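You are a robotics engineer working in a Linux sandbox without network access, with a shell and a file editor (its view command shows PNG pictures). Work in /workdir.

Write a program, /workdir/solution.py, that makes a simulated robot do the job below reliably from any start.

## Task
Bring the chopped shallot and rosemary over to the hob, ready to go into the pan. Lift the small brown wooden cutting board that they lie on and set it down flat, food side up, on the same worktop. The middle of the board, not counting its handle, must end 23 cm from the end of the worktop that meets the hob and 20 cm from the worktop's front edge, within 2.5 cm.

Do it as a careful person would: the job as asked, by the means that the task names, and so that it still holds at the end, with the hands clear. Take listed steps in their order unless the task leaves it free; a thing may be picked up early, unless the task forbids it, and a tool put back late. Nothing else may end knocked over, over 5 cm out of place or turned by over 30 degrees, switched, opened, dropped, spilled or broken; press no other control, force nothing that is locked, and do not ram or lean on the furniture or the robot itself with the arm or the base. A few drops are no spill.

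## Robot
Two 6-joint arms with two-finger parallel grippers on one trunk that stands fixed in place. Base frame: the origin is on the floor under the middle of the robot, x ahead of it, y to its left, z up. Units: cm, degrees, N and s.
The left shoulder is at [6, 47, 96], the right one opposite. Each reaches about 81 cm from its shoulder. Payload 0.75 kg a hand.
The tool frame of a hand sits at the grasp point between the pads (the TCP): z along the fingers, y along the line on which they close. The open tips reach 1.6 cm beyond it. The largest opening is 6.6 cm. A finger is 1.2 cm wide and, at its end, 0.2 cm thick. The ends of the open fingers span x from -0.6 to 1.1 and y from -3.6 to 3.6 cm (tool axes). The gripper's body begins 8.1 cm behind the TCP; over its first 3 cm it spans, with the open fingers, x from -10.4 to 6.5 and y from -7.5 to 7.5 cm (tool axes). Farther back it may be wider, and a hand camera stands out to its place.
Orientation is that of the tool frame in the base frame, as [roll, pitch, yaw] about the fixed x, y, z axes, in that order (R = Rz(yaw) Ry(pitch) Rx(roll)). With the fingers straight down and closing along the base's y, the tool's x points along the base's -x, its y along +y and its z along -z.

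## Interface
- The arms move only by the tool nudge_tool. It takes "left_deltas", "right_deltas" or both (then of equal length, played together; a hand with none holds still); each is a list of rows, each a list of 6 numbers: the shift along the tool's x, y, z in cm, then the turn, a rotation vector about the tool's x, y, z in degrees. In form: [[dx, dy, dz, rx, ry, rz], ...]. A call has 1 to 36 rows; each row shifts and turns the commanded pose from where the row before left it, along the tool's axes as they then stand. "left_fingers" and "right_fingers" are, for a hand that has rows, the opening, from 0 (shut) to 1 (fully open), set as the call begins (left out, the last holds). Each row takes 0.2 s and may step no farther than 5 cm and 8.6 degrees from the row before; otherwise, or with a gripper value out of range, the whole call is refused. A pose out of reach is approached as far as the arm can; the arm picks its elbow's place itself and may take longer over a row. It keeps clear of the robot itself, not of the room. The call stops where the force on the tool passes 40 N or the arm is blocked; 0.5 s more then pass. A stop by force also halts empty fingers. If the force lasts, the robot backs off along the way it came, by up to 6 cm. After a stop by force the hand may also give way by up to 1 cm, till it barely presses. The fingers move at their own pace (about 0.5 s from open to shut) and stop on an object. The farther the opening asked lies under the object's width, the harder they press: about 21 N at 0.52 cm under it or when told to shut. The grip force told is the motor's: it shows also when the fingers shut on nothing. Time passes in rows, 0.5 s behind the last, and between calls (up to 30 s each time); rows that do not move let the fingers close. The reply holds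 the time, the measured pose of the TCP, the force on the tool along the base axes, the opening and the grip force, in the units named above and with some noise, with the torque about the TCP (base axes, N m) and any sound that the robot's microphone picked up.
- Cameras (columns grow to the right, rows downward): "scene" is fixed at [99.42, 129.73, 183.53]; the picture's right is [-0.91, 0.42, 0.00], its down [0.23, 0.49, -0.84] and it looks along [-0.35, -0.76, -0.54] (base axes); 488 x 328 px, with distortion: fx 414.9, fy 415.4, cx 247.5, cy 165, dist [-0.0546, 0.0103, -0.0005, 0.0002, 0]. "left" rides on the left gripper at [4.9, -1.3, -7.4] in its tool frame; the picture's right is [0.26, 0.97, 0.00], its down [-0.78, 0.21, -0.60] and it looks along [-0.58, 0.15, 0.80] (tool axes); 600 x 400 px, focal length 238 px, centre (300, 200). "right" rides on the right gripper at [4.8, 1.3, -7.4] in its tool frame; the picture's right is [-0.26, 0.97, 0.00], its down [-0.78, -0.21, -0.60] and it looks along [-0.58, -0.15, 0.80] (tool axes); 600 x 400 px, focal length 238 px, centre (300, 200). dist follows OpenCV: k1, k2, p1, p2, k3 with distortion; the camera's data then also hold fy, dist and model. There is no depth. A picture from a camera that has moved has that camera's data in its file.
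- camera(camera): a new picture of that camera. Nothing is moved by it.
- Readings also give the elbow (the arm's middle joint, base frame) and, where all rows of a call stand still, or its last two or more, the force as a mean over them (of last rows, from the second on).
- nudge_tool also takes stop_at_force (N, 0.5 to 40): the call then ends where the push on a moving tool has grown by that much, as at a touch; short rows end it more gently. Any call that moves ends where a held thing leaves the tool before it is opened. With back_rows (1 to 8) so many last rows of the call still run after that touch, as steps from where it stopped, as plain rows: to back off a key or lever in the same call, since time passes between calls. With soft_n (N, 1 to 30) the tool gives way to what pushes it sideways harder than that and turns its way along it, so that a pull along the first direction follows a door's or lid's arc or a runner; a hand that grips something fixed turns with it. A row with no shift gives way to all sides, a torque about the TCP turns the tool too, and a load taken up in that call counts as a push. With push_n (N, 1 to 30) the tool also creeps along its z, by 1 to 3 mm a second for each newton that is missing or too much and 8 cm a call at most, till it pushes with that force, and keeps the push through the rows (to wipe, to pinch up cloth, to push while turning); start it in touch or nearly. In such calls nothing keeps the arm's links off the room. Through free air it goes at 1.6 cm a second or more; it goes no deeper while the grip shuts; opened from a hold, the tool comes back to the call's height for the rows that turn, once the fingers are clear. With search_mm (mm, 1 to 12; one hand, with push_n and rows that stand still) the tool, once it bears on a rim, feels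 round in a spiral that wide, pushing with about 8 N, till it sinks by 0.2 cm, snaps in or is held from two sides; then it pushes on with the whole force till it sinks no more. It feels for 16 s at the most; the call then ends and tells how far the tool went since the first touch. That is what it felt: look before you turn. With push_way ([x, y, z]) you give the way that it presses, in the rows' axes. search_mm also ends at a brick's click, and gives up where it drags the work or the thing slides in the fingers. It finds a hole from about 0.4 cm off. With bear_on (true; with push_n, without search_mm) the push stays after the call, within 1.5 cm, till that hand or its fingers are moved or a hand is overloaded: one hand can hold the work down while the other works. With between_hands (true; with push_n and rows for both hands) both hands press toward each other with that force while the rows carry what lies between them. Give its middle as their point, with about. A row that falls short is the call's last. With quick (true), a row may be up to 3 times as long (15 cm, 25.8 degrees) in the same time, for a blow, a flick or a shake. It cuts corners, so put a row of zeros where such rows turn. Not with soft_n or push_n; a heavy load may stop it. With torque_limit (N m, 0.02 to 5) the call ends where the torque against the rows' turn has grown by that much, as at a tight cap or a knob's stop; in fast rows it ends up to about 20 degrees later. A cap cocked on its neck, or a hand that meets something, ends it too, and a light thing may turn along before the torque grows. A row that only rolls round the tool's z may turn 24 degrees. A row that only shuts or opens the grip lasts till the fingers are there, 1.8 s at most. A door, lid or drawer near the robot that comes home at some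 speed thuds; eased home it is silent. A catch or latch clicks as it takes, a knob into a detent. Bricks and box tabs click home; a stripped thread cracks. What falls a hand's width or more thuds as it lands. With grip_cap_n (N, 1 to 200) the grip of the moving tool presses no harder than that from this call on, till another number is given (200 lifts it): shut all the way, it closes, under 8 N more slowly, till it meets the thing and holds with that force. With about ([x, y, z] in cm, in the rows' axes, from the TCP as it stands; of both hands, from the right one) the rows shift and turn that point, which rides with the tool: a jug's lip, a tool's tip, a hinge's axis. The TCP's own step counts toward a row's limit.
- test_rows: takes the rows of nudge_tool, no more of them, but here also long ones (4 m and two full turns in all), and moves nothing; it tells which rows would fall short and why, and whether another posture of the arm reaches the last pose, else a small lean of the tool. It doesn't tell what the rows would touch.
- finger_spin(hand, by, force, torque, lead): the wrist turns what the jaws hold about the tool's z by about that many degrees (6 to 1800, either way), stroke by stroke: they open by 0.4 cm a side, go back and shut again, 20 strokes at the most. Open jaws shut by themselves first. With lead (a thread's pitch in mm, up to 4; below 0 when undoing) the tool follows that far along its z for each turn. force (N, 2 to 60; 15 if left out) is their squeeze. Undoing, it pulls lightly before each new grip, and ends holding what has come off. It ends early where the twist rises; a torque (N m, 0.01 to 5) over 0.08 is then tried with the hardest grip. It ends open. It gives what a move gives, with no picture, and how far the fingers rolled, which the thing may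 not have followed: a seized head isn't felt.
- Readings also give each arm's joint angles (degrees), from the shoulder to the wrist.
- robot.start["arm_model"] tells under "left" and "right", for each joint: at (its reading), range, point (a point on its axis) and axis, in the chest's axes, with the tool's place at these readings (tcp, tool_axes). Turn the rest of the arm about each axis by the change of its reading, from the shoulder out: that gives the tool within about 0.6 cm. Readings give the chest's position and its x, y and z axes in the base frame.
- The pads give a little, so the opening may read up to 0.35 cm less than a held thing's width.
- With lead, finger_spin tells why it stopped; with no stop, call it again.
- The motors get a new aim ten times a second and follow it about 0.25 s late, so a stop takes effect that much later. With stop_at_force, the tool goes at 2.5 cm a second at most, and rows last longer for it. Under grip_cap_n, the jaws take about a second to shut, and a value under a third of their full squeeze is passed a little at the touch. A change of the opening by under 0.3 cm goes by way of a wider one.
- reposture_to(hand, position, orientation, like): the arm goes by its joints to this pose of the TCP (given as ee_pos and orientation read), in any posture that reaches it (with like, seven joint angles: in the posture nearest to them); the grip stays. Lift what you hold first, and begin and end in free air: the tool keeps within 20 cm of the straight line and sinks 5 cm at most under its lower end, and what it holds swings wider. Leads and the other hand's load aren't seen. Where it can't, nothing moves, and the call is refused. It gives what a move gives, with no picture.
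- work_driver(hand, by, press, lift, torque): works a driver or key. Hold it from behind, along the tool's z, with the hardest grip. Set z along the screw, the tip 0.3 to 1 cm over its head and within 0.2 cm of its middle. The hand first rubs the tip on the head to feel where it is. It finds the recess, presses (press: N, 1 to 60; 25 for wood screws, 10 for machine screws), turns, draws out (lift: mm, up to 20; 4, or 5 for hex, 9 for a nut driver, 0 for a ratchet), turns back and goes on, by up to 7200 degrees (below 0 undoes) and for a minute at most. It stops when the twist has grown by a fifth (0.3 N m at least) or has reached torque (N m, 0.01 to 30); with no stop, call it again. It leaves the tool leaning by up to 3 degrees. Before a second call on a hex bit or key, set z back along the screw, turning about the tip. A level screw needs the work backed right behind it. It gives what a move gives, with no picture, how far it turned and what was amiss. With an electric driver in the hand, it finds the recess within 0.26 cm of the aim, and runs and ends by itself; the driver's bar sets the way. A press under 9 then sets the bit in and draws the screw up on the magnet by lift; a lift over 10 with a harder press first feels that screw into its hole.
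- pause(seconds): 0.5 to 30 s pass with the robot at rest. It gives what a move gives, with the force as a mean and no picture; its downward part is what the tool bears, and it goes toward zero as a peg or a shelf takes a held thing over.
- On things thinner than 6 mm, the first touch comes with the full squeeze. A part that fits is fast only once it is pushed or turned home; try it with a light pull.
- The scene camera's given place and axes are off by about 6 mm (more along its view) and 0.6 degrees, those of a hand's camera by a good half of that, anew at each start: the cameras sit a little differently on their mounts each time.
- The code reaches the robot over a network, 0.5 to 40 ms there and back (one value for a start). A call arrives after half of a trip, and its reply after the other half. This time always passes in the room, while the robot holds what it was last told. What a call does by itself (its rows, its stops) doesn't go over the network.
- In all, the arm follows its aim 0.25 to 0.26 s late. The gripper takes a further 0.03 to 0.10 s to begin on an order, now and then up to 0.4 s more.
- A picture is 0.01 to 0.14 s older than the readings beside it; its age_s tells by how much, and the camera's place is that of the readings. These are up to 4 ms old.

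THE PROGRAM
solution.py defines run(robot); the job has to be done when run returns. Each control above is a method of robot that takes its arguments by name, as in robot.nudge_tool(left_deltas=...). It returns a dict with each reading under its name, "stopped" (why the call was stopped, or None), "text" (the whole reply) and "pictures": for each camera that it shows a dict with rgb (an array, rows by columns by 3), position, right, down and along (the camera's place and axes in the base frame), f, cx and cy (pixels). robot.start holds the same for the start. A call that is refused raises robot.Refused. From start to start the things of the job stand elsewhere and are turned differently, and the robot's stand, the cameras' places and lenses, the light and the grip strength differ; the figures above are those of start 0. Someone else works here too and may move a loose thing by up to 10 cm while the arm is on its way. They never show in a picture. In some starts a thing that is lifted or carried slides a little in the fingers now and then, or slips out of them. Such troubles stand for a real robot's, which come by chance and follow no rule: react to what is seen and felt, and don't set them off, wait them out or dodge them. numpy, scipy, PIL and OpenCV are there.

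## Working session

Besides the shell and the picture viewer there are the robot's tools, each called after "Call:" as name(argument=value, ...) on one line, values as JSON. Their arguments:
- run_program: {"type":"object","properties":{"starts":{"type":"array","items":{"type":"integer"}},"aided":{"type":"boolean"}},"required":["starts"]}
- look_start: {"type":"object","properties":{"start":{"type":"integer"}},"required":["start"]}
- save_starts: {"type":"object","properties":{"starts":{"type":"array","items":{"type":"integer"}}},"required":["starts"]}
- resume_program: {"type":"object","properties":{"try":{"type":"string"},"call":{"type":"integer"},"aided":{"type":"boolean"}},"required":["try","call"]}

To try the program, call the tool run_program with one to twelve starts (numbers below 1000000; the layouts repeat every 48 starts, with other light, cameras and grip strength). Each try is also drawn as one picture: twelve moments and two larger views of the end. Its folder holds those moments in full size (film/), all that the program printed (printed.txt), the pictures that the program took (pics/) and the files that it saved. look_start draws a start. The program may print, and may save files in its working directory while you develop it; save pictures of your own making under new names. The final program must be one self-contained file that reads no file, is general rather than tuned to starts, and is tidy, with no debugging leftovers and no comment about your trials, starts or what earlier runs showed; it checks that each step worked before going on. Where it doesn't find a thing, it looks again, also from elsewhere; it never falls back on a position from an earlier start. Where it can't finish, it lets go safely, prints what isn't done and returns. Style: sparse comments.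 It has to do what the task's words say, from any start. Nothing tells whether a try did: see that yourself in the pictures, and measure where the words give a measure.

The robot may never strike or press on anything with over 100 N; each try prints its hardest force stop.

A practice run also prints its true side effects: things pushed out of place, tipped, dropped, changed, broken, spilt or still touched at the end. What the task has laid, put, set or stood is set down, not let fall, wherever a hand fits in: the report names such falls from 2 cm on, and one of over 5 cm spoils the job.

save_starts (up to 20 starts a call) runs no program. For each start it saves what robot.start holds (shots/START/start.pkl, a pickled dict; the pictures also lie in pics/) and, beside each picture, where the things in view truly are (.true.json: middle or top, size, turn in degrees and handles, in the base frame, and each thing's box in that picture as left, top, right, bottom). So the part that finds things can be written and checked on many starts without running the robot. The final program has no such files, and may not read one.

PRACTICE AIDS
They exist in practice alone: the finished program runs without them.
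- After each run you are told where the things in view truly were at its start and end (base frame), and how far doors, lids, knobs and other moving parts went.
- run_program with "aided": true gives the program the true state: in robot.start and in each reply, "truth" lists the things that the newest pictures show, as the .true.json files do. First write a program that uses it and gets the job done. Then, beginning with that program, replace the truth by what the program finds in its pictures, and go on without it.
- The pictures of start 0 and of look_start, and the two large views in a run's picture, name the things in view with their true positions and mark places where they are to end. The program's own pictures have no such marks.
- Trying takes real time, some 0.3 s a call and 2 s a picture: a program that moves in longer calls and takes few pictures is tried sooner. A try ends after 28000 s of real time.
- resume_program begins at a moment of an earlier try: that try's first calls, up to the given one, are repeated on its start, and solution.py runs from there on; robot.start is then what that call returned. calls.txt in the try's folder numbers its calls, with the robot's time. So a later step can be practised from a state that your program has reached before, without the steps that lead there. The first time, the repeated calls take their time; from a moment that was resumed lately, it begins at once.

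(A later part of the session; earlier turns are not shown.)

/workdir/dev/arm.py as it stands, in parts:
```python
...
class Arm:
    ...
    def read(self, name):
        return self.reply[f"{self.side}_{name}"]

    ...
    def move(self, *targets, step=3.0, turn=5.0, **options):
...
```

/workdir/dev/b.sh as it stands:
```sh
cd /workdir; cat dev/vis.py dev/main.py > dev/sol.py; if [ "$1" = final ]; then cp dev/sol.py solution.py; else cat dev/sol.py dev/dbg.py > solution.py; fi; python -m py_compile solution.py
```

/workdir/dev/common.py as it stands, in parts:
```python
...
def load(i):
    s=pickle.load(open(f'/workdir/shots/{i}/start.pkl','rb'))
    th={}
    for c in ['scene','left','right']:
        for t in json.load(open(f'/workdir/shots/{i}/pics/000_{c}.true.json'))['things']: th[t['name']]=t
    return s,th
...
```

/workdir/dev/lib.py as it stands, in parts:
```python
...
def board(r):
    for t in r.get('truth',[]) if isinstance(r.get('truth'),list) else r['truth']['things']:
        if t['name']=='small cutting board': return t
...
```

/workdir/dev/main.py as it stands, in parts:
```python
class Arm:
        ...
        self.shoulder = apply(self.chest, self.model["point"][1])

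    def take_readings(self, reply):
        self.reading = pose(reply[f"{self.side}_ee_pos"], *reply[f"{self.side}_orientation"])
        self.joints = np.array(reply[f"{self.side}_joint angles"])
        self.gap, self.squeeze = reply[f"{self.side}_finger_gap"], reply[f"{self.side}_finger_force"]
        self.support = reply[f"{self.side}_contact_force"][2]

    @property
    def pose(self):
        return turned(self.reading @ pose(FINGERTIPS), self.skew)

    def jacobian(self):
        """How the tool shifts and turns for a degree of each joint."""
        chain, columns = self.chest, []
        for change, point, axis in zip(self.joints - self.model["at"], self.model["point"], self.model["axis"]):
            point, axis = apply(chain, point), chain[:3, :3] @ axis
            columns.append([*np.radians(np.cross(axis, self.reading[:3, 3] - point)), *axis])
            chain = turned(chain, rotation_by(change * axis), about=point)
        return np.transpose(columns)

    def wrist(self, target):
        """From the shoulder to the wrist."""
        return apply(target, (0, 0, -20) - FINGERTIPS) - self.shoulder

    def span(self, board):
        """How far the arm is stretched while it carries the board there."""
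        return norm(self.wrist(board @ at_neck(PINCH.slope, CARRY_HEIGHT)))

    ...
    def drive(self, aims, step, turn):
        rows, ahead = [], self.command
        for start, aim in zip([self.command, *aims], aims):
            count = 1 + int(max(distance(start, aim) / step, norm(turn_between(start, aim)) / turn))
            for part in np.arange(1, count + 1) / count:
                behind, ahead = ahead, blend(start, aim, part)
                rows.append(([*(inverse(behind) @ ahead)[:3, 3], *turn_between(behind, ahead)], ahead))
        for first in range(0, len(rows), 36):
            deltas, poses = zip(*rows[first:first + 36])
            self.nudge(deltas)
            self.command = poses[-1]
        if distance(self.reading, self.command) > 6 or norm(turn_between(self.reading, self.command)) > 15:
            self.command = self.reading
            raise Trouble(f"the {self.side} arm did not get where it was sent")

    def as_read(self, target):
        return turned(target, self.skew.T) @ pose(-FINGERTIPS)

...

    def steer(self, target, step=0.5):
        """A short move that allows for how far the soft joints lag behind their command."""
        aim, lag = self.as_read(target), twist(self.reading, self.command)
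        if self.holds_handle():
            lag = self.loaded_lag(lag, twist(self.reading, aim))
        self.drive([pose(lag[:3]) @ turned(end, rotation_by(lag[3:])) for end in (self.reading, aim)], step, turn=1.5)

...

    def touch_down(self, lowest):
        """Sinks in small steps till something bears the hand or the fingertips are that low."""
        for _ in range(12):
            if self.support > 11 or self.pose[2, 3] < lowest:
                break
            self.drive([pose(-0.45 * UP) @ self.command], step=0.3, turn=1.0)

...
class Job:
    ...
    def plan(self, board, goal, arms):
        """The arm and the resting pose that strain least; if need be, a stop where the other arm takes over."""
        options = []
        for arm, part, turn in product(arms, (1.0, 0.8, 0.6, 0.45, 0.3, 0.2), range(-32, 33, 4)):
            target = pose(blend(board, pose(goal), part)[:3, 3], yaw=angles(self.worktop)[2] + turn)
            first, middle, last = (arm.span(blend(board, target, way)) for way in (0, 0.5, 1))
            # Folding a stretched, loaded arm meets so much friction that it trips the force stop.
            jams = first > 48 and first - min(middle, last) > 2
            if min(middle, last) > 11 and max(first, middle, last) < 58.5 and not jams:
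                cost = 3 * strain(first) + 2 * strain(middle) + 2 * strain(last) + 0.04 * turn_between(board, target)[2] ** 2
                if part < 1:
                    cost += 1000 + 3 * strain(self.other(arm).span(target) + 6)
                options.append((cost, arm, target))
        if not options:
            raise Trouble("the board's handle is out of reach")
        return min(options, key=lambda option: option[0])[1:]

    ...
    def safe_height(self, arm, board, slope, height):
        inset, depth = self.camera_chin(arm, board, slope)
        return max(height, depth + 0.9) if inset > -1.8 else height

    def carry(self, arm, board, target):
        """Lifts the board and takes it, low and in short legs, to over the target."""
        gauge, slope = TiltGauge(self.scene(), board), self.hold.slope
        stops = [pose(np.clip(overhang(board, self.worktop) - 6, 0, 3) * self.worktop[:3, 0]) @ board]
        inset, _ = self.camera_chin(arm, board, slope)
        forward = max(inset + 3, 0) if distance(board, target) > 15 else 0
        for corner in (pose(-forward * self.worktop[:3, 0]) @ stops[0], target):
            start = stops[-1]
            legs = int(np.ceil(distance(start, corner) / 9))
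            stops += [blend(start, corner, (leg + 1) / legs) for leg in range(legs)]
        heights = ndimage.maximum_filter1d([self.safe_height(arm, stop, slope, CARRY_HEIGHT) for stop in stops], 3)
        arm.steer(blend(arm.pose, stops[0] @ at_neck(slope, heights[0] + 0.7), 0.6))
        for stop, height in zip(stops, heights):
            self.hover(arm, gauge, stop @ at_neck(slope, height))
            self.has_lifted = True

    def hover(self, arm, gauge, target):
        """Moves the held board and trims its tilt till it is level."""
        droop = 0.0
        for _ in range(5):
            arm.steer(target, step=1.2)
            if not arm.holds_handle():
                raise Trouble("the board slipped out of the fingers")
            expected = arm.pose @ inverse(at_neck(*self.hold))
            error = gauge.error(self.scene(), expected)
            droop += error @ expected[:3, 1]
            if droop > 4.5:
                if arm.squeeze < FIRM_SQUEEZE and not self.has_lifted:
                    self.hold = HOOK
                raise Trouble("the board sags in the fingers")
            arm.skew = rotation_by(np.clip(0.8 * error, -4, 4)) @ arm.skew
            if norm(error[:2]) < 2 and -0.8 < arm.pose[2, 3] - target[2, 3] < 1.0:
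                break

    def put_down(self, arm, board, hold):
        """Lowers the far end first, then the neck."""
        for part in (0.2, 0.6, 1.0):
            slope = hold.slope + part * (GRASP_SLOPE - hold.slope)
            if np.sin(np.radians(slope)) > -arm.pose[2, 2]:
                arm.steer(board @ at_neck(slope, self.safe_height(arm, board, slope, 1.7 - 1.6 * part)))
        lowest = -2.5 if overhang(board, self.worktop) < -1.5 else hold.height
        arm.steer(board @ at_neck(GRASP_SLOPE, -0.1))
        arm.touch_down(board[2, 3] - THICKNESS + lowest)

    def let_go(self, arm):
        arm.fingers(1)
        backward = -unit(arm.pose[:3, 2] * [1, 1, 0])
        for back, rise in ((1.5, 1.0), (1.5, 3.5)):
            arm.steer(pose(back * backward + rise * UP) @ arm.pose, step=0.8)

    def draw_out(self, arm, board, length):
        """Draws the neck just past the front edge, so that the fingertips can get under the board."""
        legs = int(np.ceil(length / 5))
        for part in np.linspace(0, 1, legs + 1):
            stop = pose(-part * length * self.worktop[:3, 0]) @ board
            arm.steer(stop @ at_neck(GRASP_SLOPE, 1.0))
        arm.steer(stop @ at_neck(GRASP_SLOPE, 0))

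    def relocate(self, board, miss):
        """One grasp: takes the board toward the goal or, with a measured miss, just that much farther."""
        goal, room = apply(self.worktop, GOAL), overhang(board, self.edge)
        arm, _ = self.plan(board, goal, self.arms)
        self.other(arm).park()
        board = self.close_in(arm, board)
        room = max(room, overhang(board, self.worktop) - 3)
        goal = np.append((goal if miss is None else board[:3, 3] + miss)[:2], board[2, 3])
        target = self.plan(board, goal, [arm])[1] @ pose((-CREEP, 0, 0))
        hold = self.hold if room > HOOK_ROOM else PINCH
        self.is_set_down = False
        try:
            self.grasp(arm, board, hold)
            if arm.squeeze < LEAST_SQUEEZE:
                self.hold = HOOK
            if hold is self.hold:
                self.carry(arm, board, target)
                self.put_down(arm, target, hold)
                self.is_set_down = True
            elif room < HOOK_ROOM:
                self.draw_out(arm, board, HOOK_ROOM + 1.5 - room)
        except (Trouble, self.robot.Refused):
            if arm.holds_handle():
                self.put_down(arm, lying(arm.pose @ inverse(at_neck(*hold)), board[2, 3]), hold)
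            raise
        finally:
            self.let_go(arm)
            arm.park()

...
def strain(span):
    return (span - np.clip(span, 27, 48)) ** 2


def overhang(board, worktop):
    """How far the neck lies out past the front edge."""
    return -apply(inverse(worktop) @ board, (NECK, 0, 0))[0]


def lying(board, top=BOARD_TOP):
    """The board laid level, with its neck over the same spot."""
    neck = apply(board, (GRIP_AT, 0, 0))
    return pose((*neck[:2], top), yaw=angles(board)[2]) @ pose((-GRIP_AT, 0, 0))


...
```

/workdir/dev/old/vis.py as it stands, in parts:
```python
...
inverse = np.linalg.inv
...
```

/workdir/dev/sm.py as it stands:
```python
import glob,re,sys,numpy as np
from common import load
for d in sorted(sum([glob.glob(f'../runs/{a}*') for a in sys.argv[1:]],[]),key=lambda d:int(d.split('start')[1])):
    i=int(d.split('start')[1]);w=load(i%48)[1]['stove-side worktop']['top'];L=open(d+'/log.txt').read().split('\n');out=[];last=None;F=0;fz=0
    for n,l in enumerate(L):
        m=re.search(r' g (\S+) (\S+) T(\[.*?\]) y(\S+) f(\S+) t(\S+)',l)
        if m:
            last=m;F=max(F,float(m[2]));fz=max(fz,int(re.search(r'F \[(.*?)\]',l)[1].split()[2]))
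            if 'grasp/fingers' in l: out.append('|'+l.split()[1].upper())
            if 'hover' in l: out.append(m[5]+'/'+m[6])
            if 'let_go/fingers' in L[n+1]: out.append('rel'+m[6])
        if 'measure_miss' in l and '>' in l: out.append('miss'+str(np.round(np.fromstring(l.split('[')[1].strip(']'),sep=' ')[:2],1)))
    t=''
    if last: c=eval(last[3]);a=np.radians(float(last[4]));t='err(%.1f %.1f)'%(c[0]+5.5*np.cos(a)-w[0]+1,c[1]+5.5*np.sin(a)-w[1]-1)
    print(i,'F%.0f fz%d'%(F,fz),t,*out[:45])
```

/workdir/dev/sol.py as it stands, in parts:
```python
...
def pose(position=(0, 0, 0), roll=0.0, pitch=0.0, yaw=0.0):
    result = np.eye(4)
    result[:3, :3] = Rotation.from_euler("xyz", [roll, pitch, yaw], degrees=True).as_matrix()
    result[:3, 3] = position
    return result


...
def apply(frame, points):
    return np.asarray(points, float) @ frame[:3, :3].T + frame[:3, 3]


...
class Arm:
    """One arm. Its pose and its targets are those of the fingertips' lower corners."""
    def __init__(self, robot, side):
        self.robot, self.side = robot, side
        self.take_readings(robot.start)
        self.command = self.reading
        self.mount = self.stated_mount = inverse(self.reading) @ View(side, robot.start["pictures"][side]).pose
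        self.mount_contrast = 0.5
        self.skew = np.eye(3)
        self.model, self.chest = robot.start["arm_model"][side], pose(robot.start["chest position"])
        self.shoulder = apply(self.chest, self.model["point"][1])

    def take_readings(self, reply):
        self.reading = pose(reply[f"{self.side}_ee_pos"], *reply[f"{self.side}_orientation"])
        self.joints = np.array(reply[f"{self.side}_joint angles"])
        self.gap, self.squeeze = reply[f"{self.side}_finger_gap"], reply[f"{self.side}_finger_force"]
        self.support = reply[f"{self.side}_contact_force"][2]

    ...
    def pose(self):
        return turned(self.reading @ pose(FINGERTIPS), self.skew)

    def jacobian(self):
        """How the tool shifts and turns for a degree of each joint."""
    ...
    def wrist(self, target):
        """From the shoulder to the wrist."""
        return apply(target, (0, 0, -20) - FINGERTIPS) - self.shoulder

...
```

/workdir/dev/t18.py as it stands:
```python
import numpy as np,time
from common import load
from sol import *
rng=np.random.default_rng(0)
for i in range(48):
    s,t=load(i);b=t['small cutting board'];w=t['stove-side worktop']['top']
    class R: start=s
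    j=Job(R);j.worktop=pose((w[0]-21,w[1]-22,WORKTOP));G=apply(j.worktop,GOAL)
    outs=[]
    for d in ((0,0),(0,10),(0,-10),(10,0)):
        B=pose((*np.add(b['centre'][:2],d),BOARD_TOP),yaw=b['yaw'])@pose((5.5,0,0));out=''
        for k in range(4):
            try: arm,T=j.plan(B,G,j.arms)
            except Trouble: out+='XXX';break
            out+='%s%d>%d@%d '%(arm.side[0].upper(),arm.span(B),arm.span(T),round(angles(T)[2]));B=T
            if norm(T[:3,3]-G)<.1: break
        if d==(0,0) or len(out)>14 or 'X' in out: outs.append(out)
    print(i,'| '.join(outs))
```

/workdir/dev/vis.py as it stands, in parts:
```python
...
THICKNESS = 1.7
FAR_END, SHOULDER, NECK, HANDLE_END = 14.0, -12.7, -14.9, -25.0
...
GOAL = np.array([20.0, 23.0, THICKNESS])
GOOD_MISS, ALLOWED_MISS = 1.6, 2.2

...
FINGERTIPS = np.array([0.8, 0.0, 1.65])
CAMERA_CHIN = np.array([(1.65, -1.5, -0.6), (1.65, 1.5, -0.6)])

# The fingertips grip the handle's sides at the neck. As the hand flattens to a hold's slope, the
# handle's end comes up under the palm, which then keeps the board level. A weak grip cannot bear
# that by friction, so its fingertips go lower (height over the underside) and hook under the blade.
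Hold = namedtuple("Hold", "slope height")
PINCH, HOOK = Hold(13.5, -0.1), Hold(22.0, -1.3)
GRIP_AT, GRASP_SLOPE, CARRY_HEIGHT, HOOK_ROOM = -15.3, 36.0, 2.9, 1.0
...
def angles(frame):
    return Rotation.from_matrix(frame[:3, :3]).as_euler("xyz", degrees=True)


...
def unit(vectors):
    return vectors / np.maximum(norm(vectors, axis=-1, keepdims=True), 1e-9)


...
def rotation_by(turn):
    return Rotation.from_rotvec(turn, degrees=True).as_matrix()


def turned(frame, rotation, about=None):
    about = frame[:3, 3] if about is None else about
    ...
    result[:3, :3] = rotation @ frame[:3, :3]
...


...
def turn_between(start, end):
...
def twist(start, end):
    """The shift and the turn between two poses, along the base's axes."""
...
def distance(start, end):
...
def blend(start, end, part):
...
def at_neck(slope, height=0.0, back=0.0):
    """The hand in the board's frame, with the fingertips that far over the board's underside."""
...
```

```bash
cd /workdir && cat > dev/e16.py <<'EOF'

import numpy as np
np.set_printoptions(precision=1,suppress=True,linewidth=250)
def run(robot):
    st=dict(robot.start)
    st['pictures']=dict(left=robot.camera(camera='left')['pictures']['left'])
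    if 'arm_model' not in st: st['arm_model']=MODEL
    class R:
        start=st
        def __getattr__(s,n): return getattr(robot,n)
    arm=Arm(R(),'left')
    def go(d2,d4,n):
        q=arm.joints;J=arm.jacobian();tw=J[:,1]*d2+J[:,3]*d4
        w=apply(arm.reading,(0,0,-20));v=tw[:3]+np.cross(np.radians(tw[3:]),w-arm.reading[:3,3])
        row=[*(arm.reading[:3,:3].T@v/n),0,0,0]
        r=robot.nudge_tool(left_deltas=[row]*n);arm.take_readings(r)
        J=arm.jacobian();F=np.array(r['left_contact_force']);T=np.cross(w-arm.reading[:3,3],F)/100
        tau=np.degrees(J[:3].T@F)/100+J[3:].T@T
        print('%.1f,%.1f/%d'%(d2,d4,n),'z%.1f'%arm.pose[2,3],'|F|%.0f'%norm(F),'tau',tau[[1,3]],'dq',(arm.joints-q)[[1,3]],'T',np.array(r['left_torque']),(r['stopped'] or '')[:20])
    go(0,-2,3)
    for k in range(7): go(-0.7,-0.2,2)
    for k in range(8): go(0.8,-0.1,2)
    robot.pause(seconds=5)
    for k in range(9): go(-0.7,-0.1,2)
    go(5,0,5);go(-5,-0.5,5);go(5,0,2);go(-5,-0.5,2)
EOF
cd dev; python - <<'EOF'
from common import load
s=load(5)[0]
open('/workdir/solution.py','w').write(open('sol.py').read()+'\nMODEL='+repr(s['arm_model'])+'\n'+open('e16.py').read())
EOF
```

```text
(no output)
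```

Call:
resume_program(try="027_start5", call=194)

```text
start 5: the program ran to its end; ended at 306 s after 31 calls; force stops 2, the hardest at 40 N; side effects: prep board is still touched; picture: runs/028_start5/film.png
truly, at the start (base frame, cm): small cutting board middle [43.2, 17.9, 92.2], turned 0.0 degrees; stove-side worktop top [66.0, -18.0, 91.4], turned -90.0 degrees
truly, at the end (base frame, cm): small cutting board middle [53.0, -7.3, 93.6], turned -21.0 degrees; stove-side worktop top [66.0, -18.0, 91.4], turned -90.0 degrees; roast potato piece middle [49.4, -53.1, 93.5], turned -90.0 degrees; roast potato piece middle [50.5, -50.5, 93.4], turned -84.0 degrees; cutlery drawer middle [67.3, -14.1, 77.5], slid to 0.0 (shut 0.0, open 42.0); roast potato piece middle [52.2, -50.9, 93.6], turned -33.0 degrees; roast potato piece middle [51.7, -52.6, 93.4], turned -89.0 degrees; roast potato piece middle [51.0, -55.2, 93.2], turned -90.0 degrees; roast potato piece middle [50.0, -58.8, 93.5], turned -90.0 degrees; roast potato piece middle [53.1, -55.6, 93.5], turned -64.0 degrees; roast potato piece middle [53.5, -54.0, 93.6], turned -90.0 degrees; roast potato piece middle [54.7, -49.3, 93.6], turned -90.0 degrees; roast potato piece middle [50.7, -60.9, 93.2], turned -90.0 degrees; roast potato piece middle [52.8, -57.3, 93.1], turned -90.0 degrees; roast potato piece middle [52.4, -59.5, 93.5], turned -90.0 degrees; roast potato piece middle [52.2, -61.1, 94.0], turned -48.0 degrees
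truly, parts that move: cutlery drawer slides from 0 (shut) to 420 (open) mm: 0 at the start, 0 to 0 on the way, 0 at the end
0.0,-2.0/3 z93.1 |F|16 tau [7.2 4.2] dq [-0.2 -0.8] T [ 0.3  0.9 -0.3] 
-0.7,-0.2/2 z93.3 |F|17 tau [8.3 4.3] dq [-0.2 -0.3] T [ 0.3  0.8 -0.3] 
-0.7,-0.2/2 z93.5 |F|23 tau [10.1  3.3] dq [-0.2 -0.1] T [ 0.2  0.6 -0.4] 
-0.7,-0.2/2 z93.7 |F|24 tau [10.9  4. ] dq [-0.4 -0.1] T [ 0.1  0.6 -0.4] 
-0.7,-0.2/2 z93.9 |F|28 tau [12.1  3.8] dq [-0.1 -0.5] T [-0.1  0.4 -0.3] 
-0.7,-0.2/2 z94.1 |F|33 tau [13.9  3.8] dq [-0.1 -0.3] T [-0.2  0.3 -0.4] 
-0.7,-0.2/2 z94.3 |F|38 tau [15.1  3.6] dq [-0.1 -0.5] T [-0.4  0.2 -0.3] 
-0.7,-0.2/2 z94.3 |F|1 tau [0.1 0.3] dq [-0.1 -0.1] T [-0.1 -0.1  0. ] stopped in row 2 (le
0.8,-0.1/2 z94.1 |F|2 tau [-0.8 -0.3] dq [0.2 0.1] T [-0.2  0.2  0.1] 
0.8,-0.1/2 z93.8 |F|4 tau [-1.6 -0.5] dq [0.6 0. ] T [-0.2 -0.1  0.4] 
0.8,-0.1/2 z92.8 |F|13 tau [-1.9  1.4] dq [1. 0.] T [-0.1 -0.1  0.4] 
0.8,-0.1/2 z92.0 |F|13 tau [-1.6  1.4] dq [0.9 0. ] T [-0.1  0.   0.4] 
0.8,-0.1/2 z91.3 |F|11 tau [-2.5  0.5] dq [0.8 0. ] T [-0.  -0.   0.4] 
0.8,-0.1/2 z90.7 |F|16 tau [-1.7  1.9] dq [ 0.8 -0.1] T [0.  0.  0.5] 
0.8,-0.1/2 z90.5 |F|19 tau [-3.   1.8] dq [0.4 0. ] T [0.  0.1 0.3] 
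0.8,-0.1/2 z90.5 |F|21 tau [-4.4  1.3] dq [ 0.4 -0.4] T [0.  0.1 0.2] 
-0.7,-0.1/2 z90.5 |F|13 tau [-2.5  1. ] dq [ 0.2 -0.4] T [-0.2 -0.  -0.1] 
-0.7,-0.1/2 z90.5 |F|2 tau [ 0.4 -0.2] dq [ 0.  -0.2] T [-0.2 -0.1  0.1] 
-0.7,-0.1/2 z90.5 |F|5 tau [2.  0.5] dq [-0.1 -0.3] T [-0.2 -0.1  0.2] 
-0.7,-0.1/2 z90.5 |F|8 tau [3.6 2. ] dq [-0.2 -0.1] T [-0.2  0.  -0.1] 
-0.7,-0.1/2 z90.5 |F|13 tau [5.5 1.6] dq [-0.1 -0.1] T [-0.4  0.1 -0.3] 
-0.7,-0.1/2 z90.6 |F|20 tau [6.6 0.7] dq [-0.3  0. ] T [-0.3  0.2 -0.3] 
-0.7,-0.1/2 z91.1 |F|15 tau [6.7 2.4] dq [-0.6  0. ] T [-0.4  0.1 -0.4] 
-0.7,-0.1/2 z91.7 |F|17 tau [6.5 1.4] dq [-0.7  0. ] T [-0.3  0.2 -0.4] 
-0.7,-0.1/2 z92.2 |F|14 tau [6.6 2.8] dq [-0.6 -0.1] T [-0.3  0.2 -0.4] 
5.0,0.0/5 z90.9 |F|20 tau [-2.4  2. ] dq [ 2.1 -0.1] T [ 0.  -0.   0.5] 
-5.0,-0.5/5 z92.4 |F|13 tau [6.2 3. ] dq [-1.6 -1.3] T [-0.3  0.2 -0.2] 
5.0,0.0/2 z91.1 |F|19 tau [-2.   2.1] dq [ 2.6 -0.9] T [0.1 0.  0.5] 
-5.0,-0.5/2 z92.6 |F|12 tau [6.2 3.2] dq [-1.7 -1.2] T [-0.3  0.2 -0.2]
```

```bash
cd /workdir && python - <<'EOF'
s=open('dev/e16.py').read()
s=s[:s.index("        print('%.1f,%.1f/%d'")]+'''        return tau[1],(arm.joints-q)[1],norm(F),r['stopped']
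    def trial():
        out=[];tot=0
        for k in range(12):
            t,d,f,st=go(-0.8,-0.15,2);tot+=d
            if t>5: out.append('%.1f:%.1f'%(t,d))
            if tot<-1.6 or f>29 or st: break
        print('J2 %.0f J4 %.0f span %.0f z %.1f'%(arm.joints[1],arm.joints[3],norm(arm.wrist(arm.pose)),arm.pose[2,3]),*out,st or '')
        return t
    def down(t,z,d4):
        go((t-1)/2.2+0.4*abs(d4),d4,8)
        for k in range(3):
            e=arm.pose[2,3]-z
            if e>0.4: go(np.degrees(e/norm(arm.wrist(arm.pose))),0,4)
    for k in range(5): down(trial(),96,-5)
'''
open('dev/e17.py','w').write(s)
import sys;sys.path.insert(0,'dev');import os;os.chdir('dev')
from common import load
s=load(5)[0]
open('/workdir/solution.py','w').write(open('sol.py').read()+'\nMODEL='+repr(s['arm_model'])+'\n'+open('e17.py').read())
EOF
```

```text
(no output)
```

Call:
resume_program(try="027_start5", call=55)

```text
start 5: the program ran to its end; ended at 110 s after 40 calls; force stops 0; side effects: prep board is still touched; picture: runs/029_start5/film.png
truly, at the start (base frame, cm): small cutting board middle [43.2, 17.9, 92.2], turned 0.0 degrees; stove-side worktop top [66.0, -18.0, 91.4], turned -90.0 degrees
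truly, at the end (base frame, cm): small cutting board middle [58.9, -7.3, 97.8], turned -18.0 degrees; stove-side worktop top [66.0, -18.0, 91.4], turned -90.0 degrees; cutlery drawer middle [67.3, -14.1, 77.5], slid to 0.0 (shut 0.0, open 42.0); roast potato piece middle [49.4, -53.1, 93.5], turned -90.0 degrees; roast potato piece middle [50.5, -50.5, 93.4], turned -84.0 degrees; roast potato piece middle [52.2, -50.9, 93.6], turned -33.0 degrees; roast potato piece middle [51.7, -52.6, 93.4], turned -89.0 degrees; roast potato piece middle [51.0, -55.2, 93.2], turned -90.0 degrees; roast potato piece middle [50.0, -58.8, 93.5], turned -90.0 degrees; roast potato piece middle [53.1, -55.6, 93.5], turned -64.0 degrees; roast potato piece middle [53.6, -51.4, 93.2], turned -89.0 degrees; roast potato piece middle [53.5, -54.0, 93.6], turned -90.0 degrees; roast potato piece middle [54.7, -49.3, 93.6], turned -90.0 degrees; roast potato piece middle [50.7, -60.9, 93.2], turned -90.0 degrees; roast potato piece middle [52.8, -57.3, 93.1], turned -90.0 degrees; roast potato piece middle [52.4, -59.5, 93.5], turned -90.0 degrees
truly, parts that move: cutlery drawer slides from 0 (shut) to 420 (open) mm: 0 at the start, 0 to 0 on the way, 0 at the end
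J2 20 J4 104 span 42 z 96.2 7.3:-0.8 7.3:-1.0 
J2 22 J4 98 span 44 z 97.1 6.1:-0.1 7.6:-0.1 7.6:-0.7 7.7:-1.1 
J2 25 J4 92 span 46 z 97.9 6.0:0.0 7.7:-0.2 7.8:-0.8 8.2:-0.6 7.8:-1.0 
J2 32 J4 84 span 49 z 95.6 5.7:0.0 7.8:0.0 10.3:-0.1 11.2:0.0 14.2:0.0 
J2 36 J4 77 span 51 z 95.4 6.0:0.0 8.4:-0.1 10.1:0.0 12.2:0.0 14.2:-0.1
```

```bash
cd /workdir/dev && cat > t20.py <<'EOF'
import glob,re,sys,numpy as np
for d in sorted(sum([glob.glob(f'../runs/{a}*') for a in sys.argv[1:]],[])):
    prev={};D={k:[] for k in('2up','2dn','4up','4dn','u2up','u2dn','u4up','u4dn')};mx=0;hx=0
    for l in open(d+'/log.txt'):
        m=re.match(r'(\d+) (.) (\S+) .* F \[(.*?)\] g (\S+).* f(\S+) t\S+ J \[(.*?)\]',l)
        if not m: continue
        F=np.array(m[4].split(),float);q=np.array(m[7].split(),float);dq=q-prev.get(m[2],q);prev[m[2]]=q
        a=np.radians(-q[0] if m[2]=='l' else q[0]);Fr=F[0]*np.cos(a)+F[1]*np.sin(a)
        u=np.radians(q[1]+11.2);s=np.radians(q[1]+q[3]-90)
        t4=.3*(-F[2]*np.cos(s)-Fr*np.sin(s));t2=t4+.306*(-F[2]*np.sin(u)+Fr*np.cos(u))
        r=30.6*np.sin(u)+30*np.cos(s)
        p='' if float(m[6])>0.5 else 'u' if float(m[5])>6 and 'close_in' in m[3] or 'let_go/steer' in m[3] else None
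        if float(m[5])<5 and dq[1]<=-2 and p is None: hx=max(hx,r)
        if p is None: continue
        if dq[1]<=-2: D[p+'2up'].append(t2);mx=max(mx,r) if p=='' else mx
        if dq[1]>=2: D[p+'2dn'].append(t2)
        if dq[3]<=-2: D[p+'4up'].append(t4)
        if dq[3]>=2: D[p+'4dn'].append(t4)
    print(d[8:],*[f'{k} {np.median(v):.1f}' for k,v in D.items() if v],'maxrise %.0f half %.0f'%(mx,hx))
EOF
python t20.py 018 019 025_start485 027
```

```text
018_start1 2up 5.6 2dn 0.5 4dn -0.4 u2up 2.2 u2dn -1.5 u4up 2.5 u4dn -1.8 maxrise 36 half 29
018_start15 2up 6.0 2dn 0.4 4dn 0.0 u2up 3.1 u2dn -1.8 u4up 1.7 u4dn -1.7 maxrise 40 half 53
018_start17 2dn 0.1 4up 3.5 u2up 3.4 u2dn -1.5 u4up 2.3 u4dn -1.9 maxrise 0 half 48
018_start23 2up 7.0 2dn 0.4 4up 4.0 u2up 5.1 u2dn -1.8 u4up 3.0 u4dn -1.9 maxrise 44 half 46
018_start34 2dn 0.1 4up 3.5 4dn -0.5 u2up 3.9 u2dn -1.8 u4up 2.4 u4dn -1.8 maxrise 0 half 46
018_start42 2dn -0.2 4up 4.1 4dn -1.2 u2dn -1.1 u4dn -1.9 maxrise 0 half 47
018_start45 2up 5.5 2dn -0.5 4up 3.5 4dn -0.9 u2up 4.4 u2dn -1.5 u4dn -1.3 maxrise 29 half 0
018_start6 2dn -0.4 4up 3.8 4dn -0.9 u2up 4.6 u2dn -2.0 u4up 1.7 u4dn -1.7 maxrise 0 half 53
019_start22 2up 5.6 2dn -0.4 4up 3.8 4dn -1.2 u2up 4.9 u2dn -1.8 u4up 2.2 u4dn -2.0 maxrise 29 half 0
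019_start26 2dn 0.1 4up 3.9 4dn -0.6 u2up 4.1 u2dn -1.4 u4dn -2.0 maxrise 0 half 31
019_start39 2up 6.0 2dn 0.3 4up 3.3 4dn -0.3 u2up 4.3 u2dn -2.1 u4dn -1.7 maxrise 36 half 0
019_start5 u2up 2.6 u2dn -1.6 u4dn -1.6 maxrise 0 half 31
019_start8 2dn 0.0 4up 3.8 u2up 5.1 u2dn -1.6 u4dn -2.1 maxrise 0 half 30
019_start9 2up 5.0 2dn 0.3 4up 3.7 4dn -0.4 u2up 2.7 u2dn -1.7 u4up 2.5 u4dn -2.0 maxrise 33 half 36
025_start485 2dn -0.1 4up 3.6 u2up 2.6 u2dn -1.7 u4dn -1.7 maxrise 0 half 31
027_start149 2up 7.7 2dn -0.4 4up 3.5 4dn 0.2 u2up 4.2 u2dn -1.8 u4up 1.8 u4dn -1.7 maxrise 45 half 55
027_start15 2up 5.6 2dn 0.2 4up 3.5 4dn -0.3 u2up 3.1 u2dn -1.9 u4up 2.1 u4dn -1.9 maxrise 36 half 53
027_start24 2up 5.9 2dn 0.2 4up 3.2 4dn -0.1 u2up 2.9 u2dn -1.5 u4up 2.1 u4dn -1.6 maxrise 42 half 28
027_start25 2up 8.1 4dn 0.2 u2up 4.2 u2dn -2.1 u4up 1.6 u4dn -1.5 maxrise 50 half 50
027_start5 2dn -0.4 4up 3.3 4dn -0.1 u2up 4.3 u2dn -1.7 u4up 1.9 u4dn -1.6 maxrise 0 half 49
```

```bash
cd /workdir/dev && python - <<'EOF'
s=open('main.py').read()
s=s.replace('''        self.support = reply[f"{self.side}_contact_force"][2]
''','''        self.force = np.array(reply[f"{self.side}_contact_force"])
''')
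s=s.replace("if self.support > 11 or","if self.force[2] > 11 or")
s=s.replace("if distance(self.reading, self.command) > 6 or","if distance(self.reading, self.command) > 8 or")
old=s[s.index("    def steer(self"):s.index("    def touch_down(")]
new='''    def steer(self, target, load=0.0, step=0.5):
        """A short move that allows for the soft joints' lag. Load: the share of the board that the hand bears."""
        aim = self.as_read(target)
        lag = twist(self.reading, self.command) + self.preload(twist(self.reading, aim), load)
        self.drive([pose(lag[:3]) @ turned(end, rotation_by(lag[3:])) for end in (self.reading, aim)], step, turn=1.5)

    def preload(self, move, load):
        """The change of command that takes up the friction of shoulder and elbow ahead of this move."""
        jacobian = self.jacobian()
        turns = np.linalg.pinv(jacobian) @ move
        torques = np.append(np.degrees(self.force), np.cross(self.reading[:3, :3] @ WRIST, self.force)) @ jacobian / 100
        lever = norm(self.wrist(self.pose)[:2])
        change = np.zeros(6)
        for joint, rising, sinking in ((SHOULDER_JOINT, (0.095 + 0.06 * load) * lever, -1.7 + 1.8 * load),
                                       (ELBOW_JOINT, 2.0 + 1.5 * load, -1.7 + 1.4 * load)):
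            needed = np.interp(turns[joint], (-0.4, 0.4), (rising, sinking))
            change += jacobian[:, joint] * (torques[joint] - needed) / STIFFNESS
        return change

    def spared(self, target):
        """A stretched shoulder cannot raise the board: shifts the target outward till the elbow does the work."""
        outward = unit(self.wrist(target) * [1, 1, 0])
        shoulder_turn = np.linalg.pinv(self.jacobian())[SHOULDER_JOINT]
        shift = -shoulder_turn @ twist(self.reading, self.as_read(target)) / (shoulder_turn[:3] @ outward)
        return pose(shift * outward) @ target if 0 < shift < 5 and norm(self.wrist(target)) > STRETCHED else target

'''
s=s.replace(old,new)
s=s.replace("apply(target, (0, 0, -20) - FINGERTIPS)","apply(target, WRIST - FINGERTIPS)")
old=s[s.index("        for arm, part, turn in product("):s.index("                if part < 1:")]
new='''        for arm, part, turn in product(arms, (1.0, 0.8, 0.6, 0.45, 0.3, 0.2), range(-32, 33, 2)):
            target = pose(blend(board, pose(goal), part)[:3, 3], yaw=angles(self.worktop)[2] + turn)
            first, middle, last = (arm.span(blend(board, target, way)) for way in (0, 0.5, 1))
            if min(middle, last) > 11 and max(first, middle, last) < 58.5:
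                folding = max(first - STRETCHED - 2, 0) * np.clip(first + 1 - min(middle + 0.5, last), 0, 3)
                cost = 3 * strain(first) + 2 * strain(middle) + 2 * strain(last) + 80 * folding
                cost += 0.04 * turn_between(board, target)[2] ** 2
'''
s=s.replace(old,new)
s=s.replace("arm.steer(blend(arm.pose, stops[0] @ at_neck(slope, heights[0] + 0.7), 0.6))","arm.steer(arm.spared(blend(arm.pose, stops[0] @ at_neck(slope, heights[0] + 0.7), 0.6)), load=0.5)")
s=s.replace("arm.steer(target, step=1.2)","arm.steer(arm.spared(target), load=1, step=1.2)")
old=s[s.index("        for part in (0.2, 0.6, 1.0):"):s.index("    def let_go(")]
new='''        for part, load in ((0.2, 0.8), (0.6, 0.5), (1.0, 0.4)):
            slope = hold.slope + part * (GRASP_SLOPE - hold.slope)
            target = board @ at_neck(slope, self.safe_height(arm, board, slope, 1.7 - 1.5 * part))
            if np.sin(np.radians(slope)) > -arm.pose[2, 2]:
                arm.steer(arm.spared(target) if load > 0.5 else target, load)
        lowest = -2.5 if overhang(board, self.worktop) < -1.5 else hold.height
        arm.steer(board @ at_neck(GRASP_SLOPE, PINCH.height), load=0.3)
        arm.touch_down(board[2, 3] - THICKNESS + lowest)

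    def put_down_here(self, arm, top, hold):
        for _ in range(3):
            with suppress(Trouble):
                return self.put_down(arm, lying(arm.pose @ inverse(at_neck(*hold)), top), hold)

'''
s=s.replace(old,new)
s=s.replace("self.put_down(arm, lying(arm.pose @ inverse(at_neck(*hold)), board[2, 3]), hold)","self.put_down_here(arm, board[2, 3], hold)")
s=s.replace('''            arm.steer(stop @ at_neck(GRASP_SLOPE, 1.0))
        arm.steer(stop @ at_neck(GRASP_SLOPE, 0))
''','''            arm.steer(stop @ at_neck(GRASP_SLOPE, 0.8), load=0.5)
        arm.steer(stop @ at_neck(GRASP_SLOPE, PINCH.height))
''')
old=s[s.index("def overhang("):s.index("def lying(")]
new='''def overhang(board, worktop):
    """How far the open fingertips at the neck stay out past the front edge."""
    return -apply(inverse(worktop) @ board, [(NECK, -3.5, 0), (NECK, 3.5, 0)])[:, 0].max()


'''
s=s.replace(old,new)
open('main.py','w').write(s)
v=open('vis.py').read()
v=v.replace('''CAMERA_CHIN = np.array([(1.65, -1.5, -0.6), (1.65, 1.5, -0.6)])
''','''CAMERA_CHIN = np.array([(1.65, -1.5, -0.6), (1.65, 1.5, -0.6)])
WRIST = np.array([0.0, 0.0, -20.0])

SHOULDER_JOINT, ELBOW_JOINT = 1, 3
STIFFNESS = 2.4  # N m for a degree
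STRETCHED = 42.0  # from shoulder to wrist
''').replace("GOOD_MISS, ALLOWED_MISS = 1.6, 2.2","GOOD_MISS, ALLOWED_MISS = 1.7, 2.2")
open('vis.py','w').write(v)
EOF
sh b.sh; python t18.py | tr '\n' ';' | cut -c1-1500; python sm.py 027 | cut -c1-420 | grep -v "^5 "
```

```text
0 L29>57@-32 ;1 R39>21@-32 | L45>50@-8 R44>21@-32 ;2 L35>51@-32 ;3 L43>48@-18 ;4 L43>50@-32 ;5 L30>53@-32 ;6 L36>53@-32 ;7 L35>55@-32 ;8 L29>50@-32 ;9 R40>25@-24 | L43>50@-2 R43>25@-24 ;10 L34>53@-32 ;11 L35>55@-32 ;12 L30>50@-32 ;13 L40>49@-24 ;14 L34>48@-18 ;15 L42>52@-2 R44>26@-16 | L33>52@-2 R44>26@-16 | L46>53@-20 R45>29@-20 ;16 L38>53@-32 ;17 L33>47@-4 ;18 L31>50@-32 ;19 L39>48@-18 ;20 L36>49@-30 ;21 R45>47@-28 ;22 L29>53@-32 ;23 L31>51@-32 ;24 R46>25@-24 | L37>50@-2 R44>25@-24 ;25 L49>57@-32 ;26 L30>49@-24 ;27 L47>55@-32 ;28 L36>55@-32 ;29 L32>48@-12 ;30 L37>49@-30 ;31 L48>53@-32 ;32 L37>48@-18 ;33 L39>55@-32 ;34 L39>48@-18 ;35 L39>51@-32 ;36 L36>49@-24 ;37 L38>49@-30 ;38 L39>48@-18 ;39 L37>48@-18 ;40 L40>50@-32 ;41 L37>49@-30 ;42 L17>39@0 ;43 L33>50@-32 ;44 L27>49@-24 ;45 L32>49@-24 ;46 L38>49@-30 ;47 L40>53@-32 ;
15 F32 fz15 err(-0.1 -0.7) |L |L 3.7/4.0 3.5/4.5 2.1/2.9 2.0/2.7 |R 1.7/2.1 2.6/3.3 2.7/3.2 2.4/2.8 2.6/3.1 miss[ 0.7 -4.5] |R |R 1.6/2.4 2.5/3.3 miss[0.3 0.7]
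24 F28 fz16 err(0.3 0.4) |R 1.7/2.1 1.8/2.8 2.8/3.7 2.9/3.6 2.6/3.8 miss[ 0.7 -1.8] |R 3.5/3.6 3.7/4.8 miss[-0.3 -0.2]
25 F28 fz14 err(0.7 0.1) |R 2.2/3.5 2.5/2.8 1.7/2.3 2.1/2.9 2.5/3.2 |R 1.6/2.3 2.2/2.9 miss[-0.8 -0.2]
149 F21 fz13 err(0.2 0.9) |L rel0.0 |L 3.7/4.7 3.5/3.7 3.3/3.9 2.7/3.8 2.7/4.1 1.9/3.5 2.3/4.0 1.2/3.5 1.4/3.8 rel1.7 miss[ 1.7 -8.4] |L |L 3.5/4.6 3.4/4.4 3.0/3.9 miss[-1.5 -0.9] |L |R 4.0/5.9 4.5/5.5 2.4/3.4 3.8/4.5 4.0/4.5 miss[-0.2 -0.9]
```

```bash
cd /workdir/dev && python - <<'EOF'
s=open('main.py').read()
s=s.replace('''        lever = norm(self.wrist(self.pose)[:2])
        change''','''        change''').replace("(0.095 + 0.06 * load) * lever","(0.095 + 0.06 * load) * self.lever")
s=s.replace('''    def jacobian(self):''','''    @property
    def lever(self):
        return norm(self.wrist(self.pose)[:2])

    def jacobian(self):''')
s=s.replace("if self.force[2] > 11 or","if self.force[2] > 4.5 + 180 / self.lever or")
s=s.replace("range(-32, 33, 2)","range(-40, 41, 2)")
s=s.replace("cost += 0.04 * turn_between(board, target)[2] ** 2\n","cost += 0.04 * turn_between(board, target)[2] ** 2 + 2 * max(abs(turn) - 26, 0) ** 2\n")
s=s.replace("    return (span - np.clip(span, 27, 48)) ** 2\n","    return (span - np.clip(span, 27, 48)) ** 2 + 8 * max(span - 53, 0) ** 2\n")
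open('main.py','w').write(s)
EOF
sh b.sh; python t18.py | tr '\n' ';' | cut -c1-1500
```

```text
0 L29>56@-34 ;1 R39>20@-30 | L45>50@-8 R44>20@-30 ;2 L35>53@-28 ;3 L43>48@-18 ;4 L43>52@-28 ;5 L30>53@-30 ;6 L36>53@-30 ;7 L35>55@-32 ;8 L29>52@-28 ;9 R40>25@-24 | L43>50@-2 R43>25@-24 ;10 L34>53@-30 ;11 L35>55@-32 ;12 L30>52@-28 ;13 L40>49@-24 ;14 L34>48@-18 ;15 L42>52@-2 R44>26@-16 | L33>52@-2 R44>26@-16 ;16 L38>53@-30 ;17 L33>47@-4 ;18 L31>52@-28 ;19 L39>48@-18 ;20 L36>51@-26 ;21 R45>47@-28 ;22 L29>53@-30 ;23 L31>53@-28 ;24 R46>25@-24 | L37>50@-2 R44>25@-24 ;25 R52>55@-36 ;26 L30>49@-24 ;27 L47>55@-32 ;28 L36>55@-32 ;29 L32>48@-12 ;30 L37>51@-26 ;31 L48>53@-30 ;32 L37>48@-18 ;33 L39>55@-32 ;34 L39>48@-18 ;35 L39>53@-28 ;36 L36>49@-24 ;37 L38>51@-26 ;38 L39>48@-18 ;39 L37>48@-18 ;40 L40>52@-28 ;41 L37>51@-26 ;42 L17>39@0 ;43 L33>52@-28 ;44 L27>49@-24 ;45 L32>49@-24 ;46 L38>51@-26 ;47 L40>53@-30 ;
```

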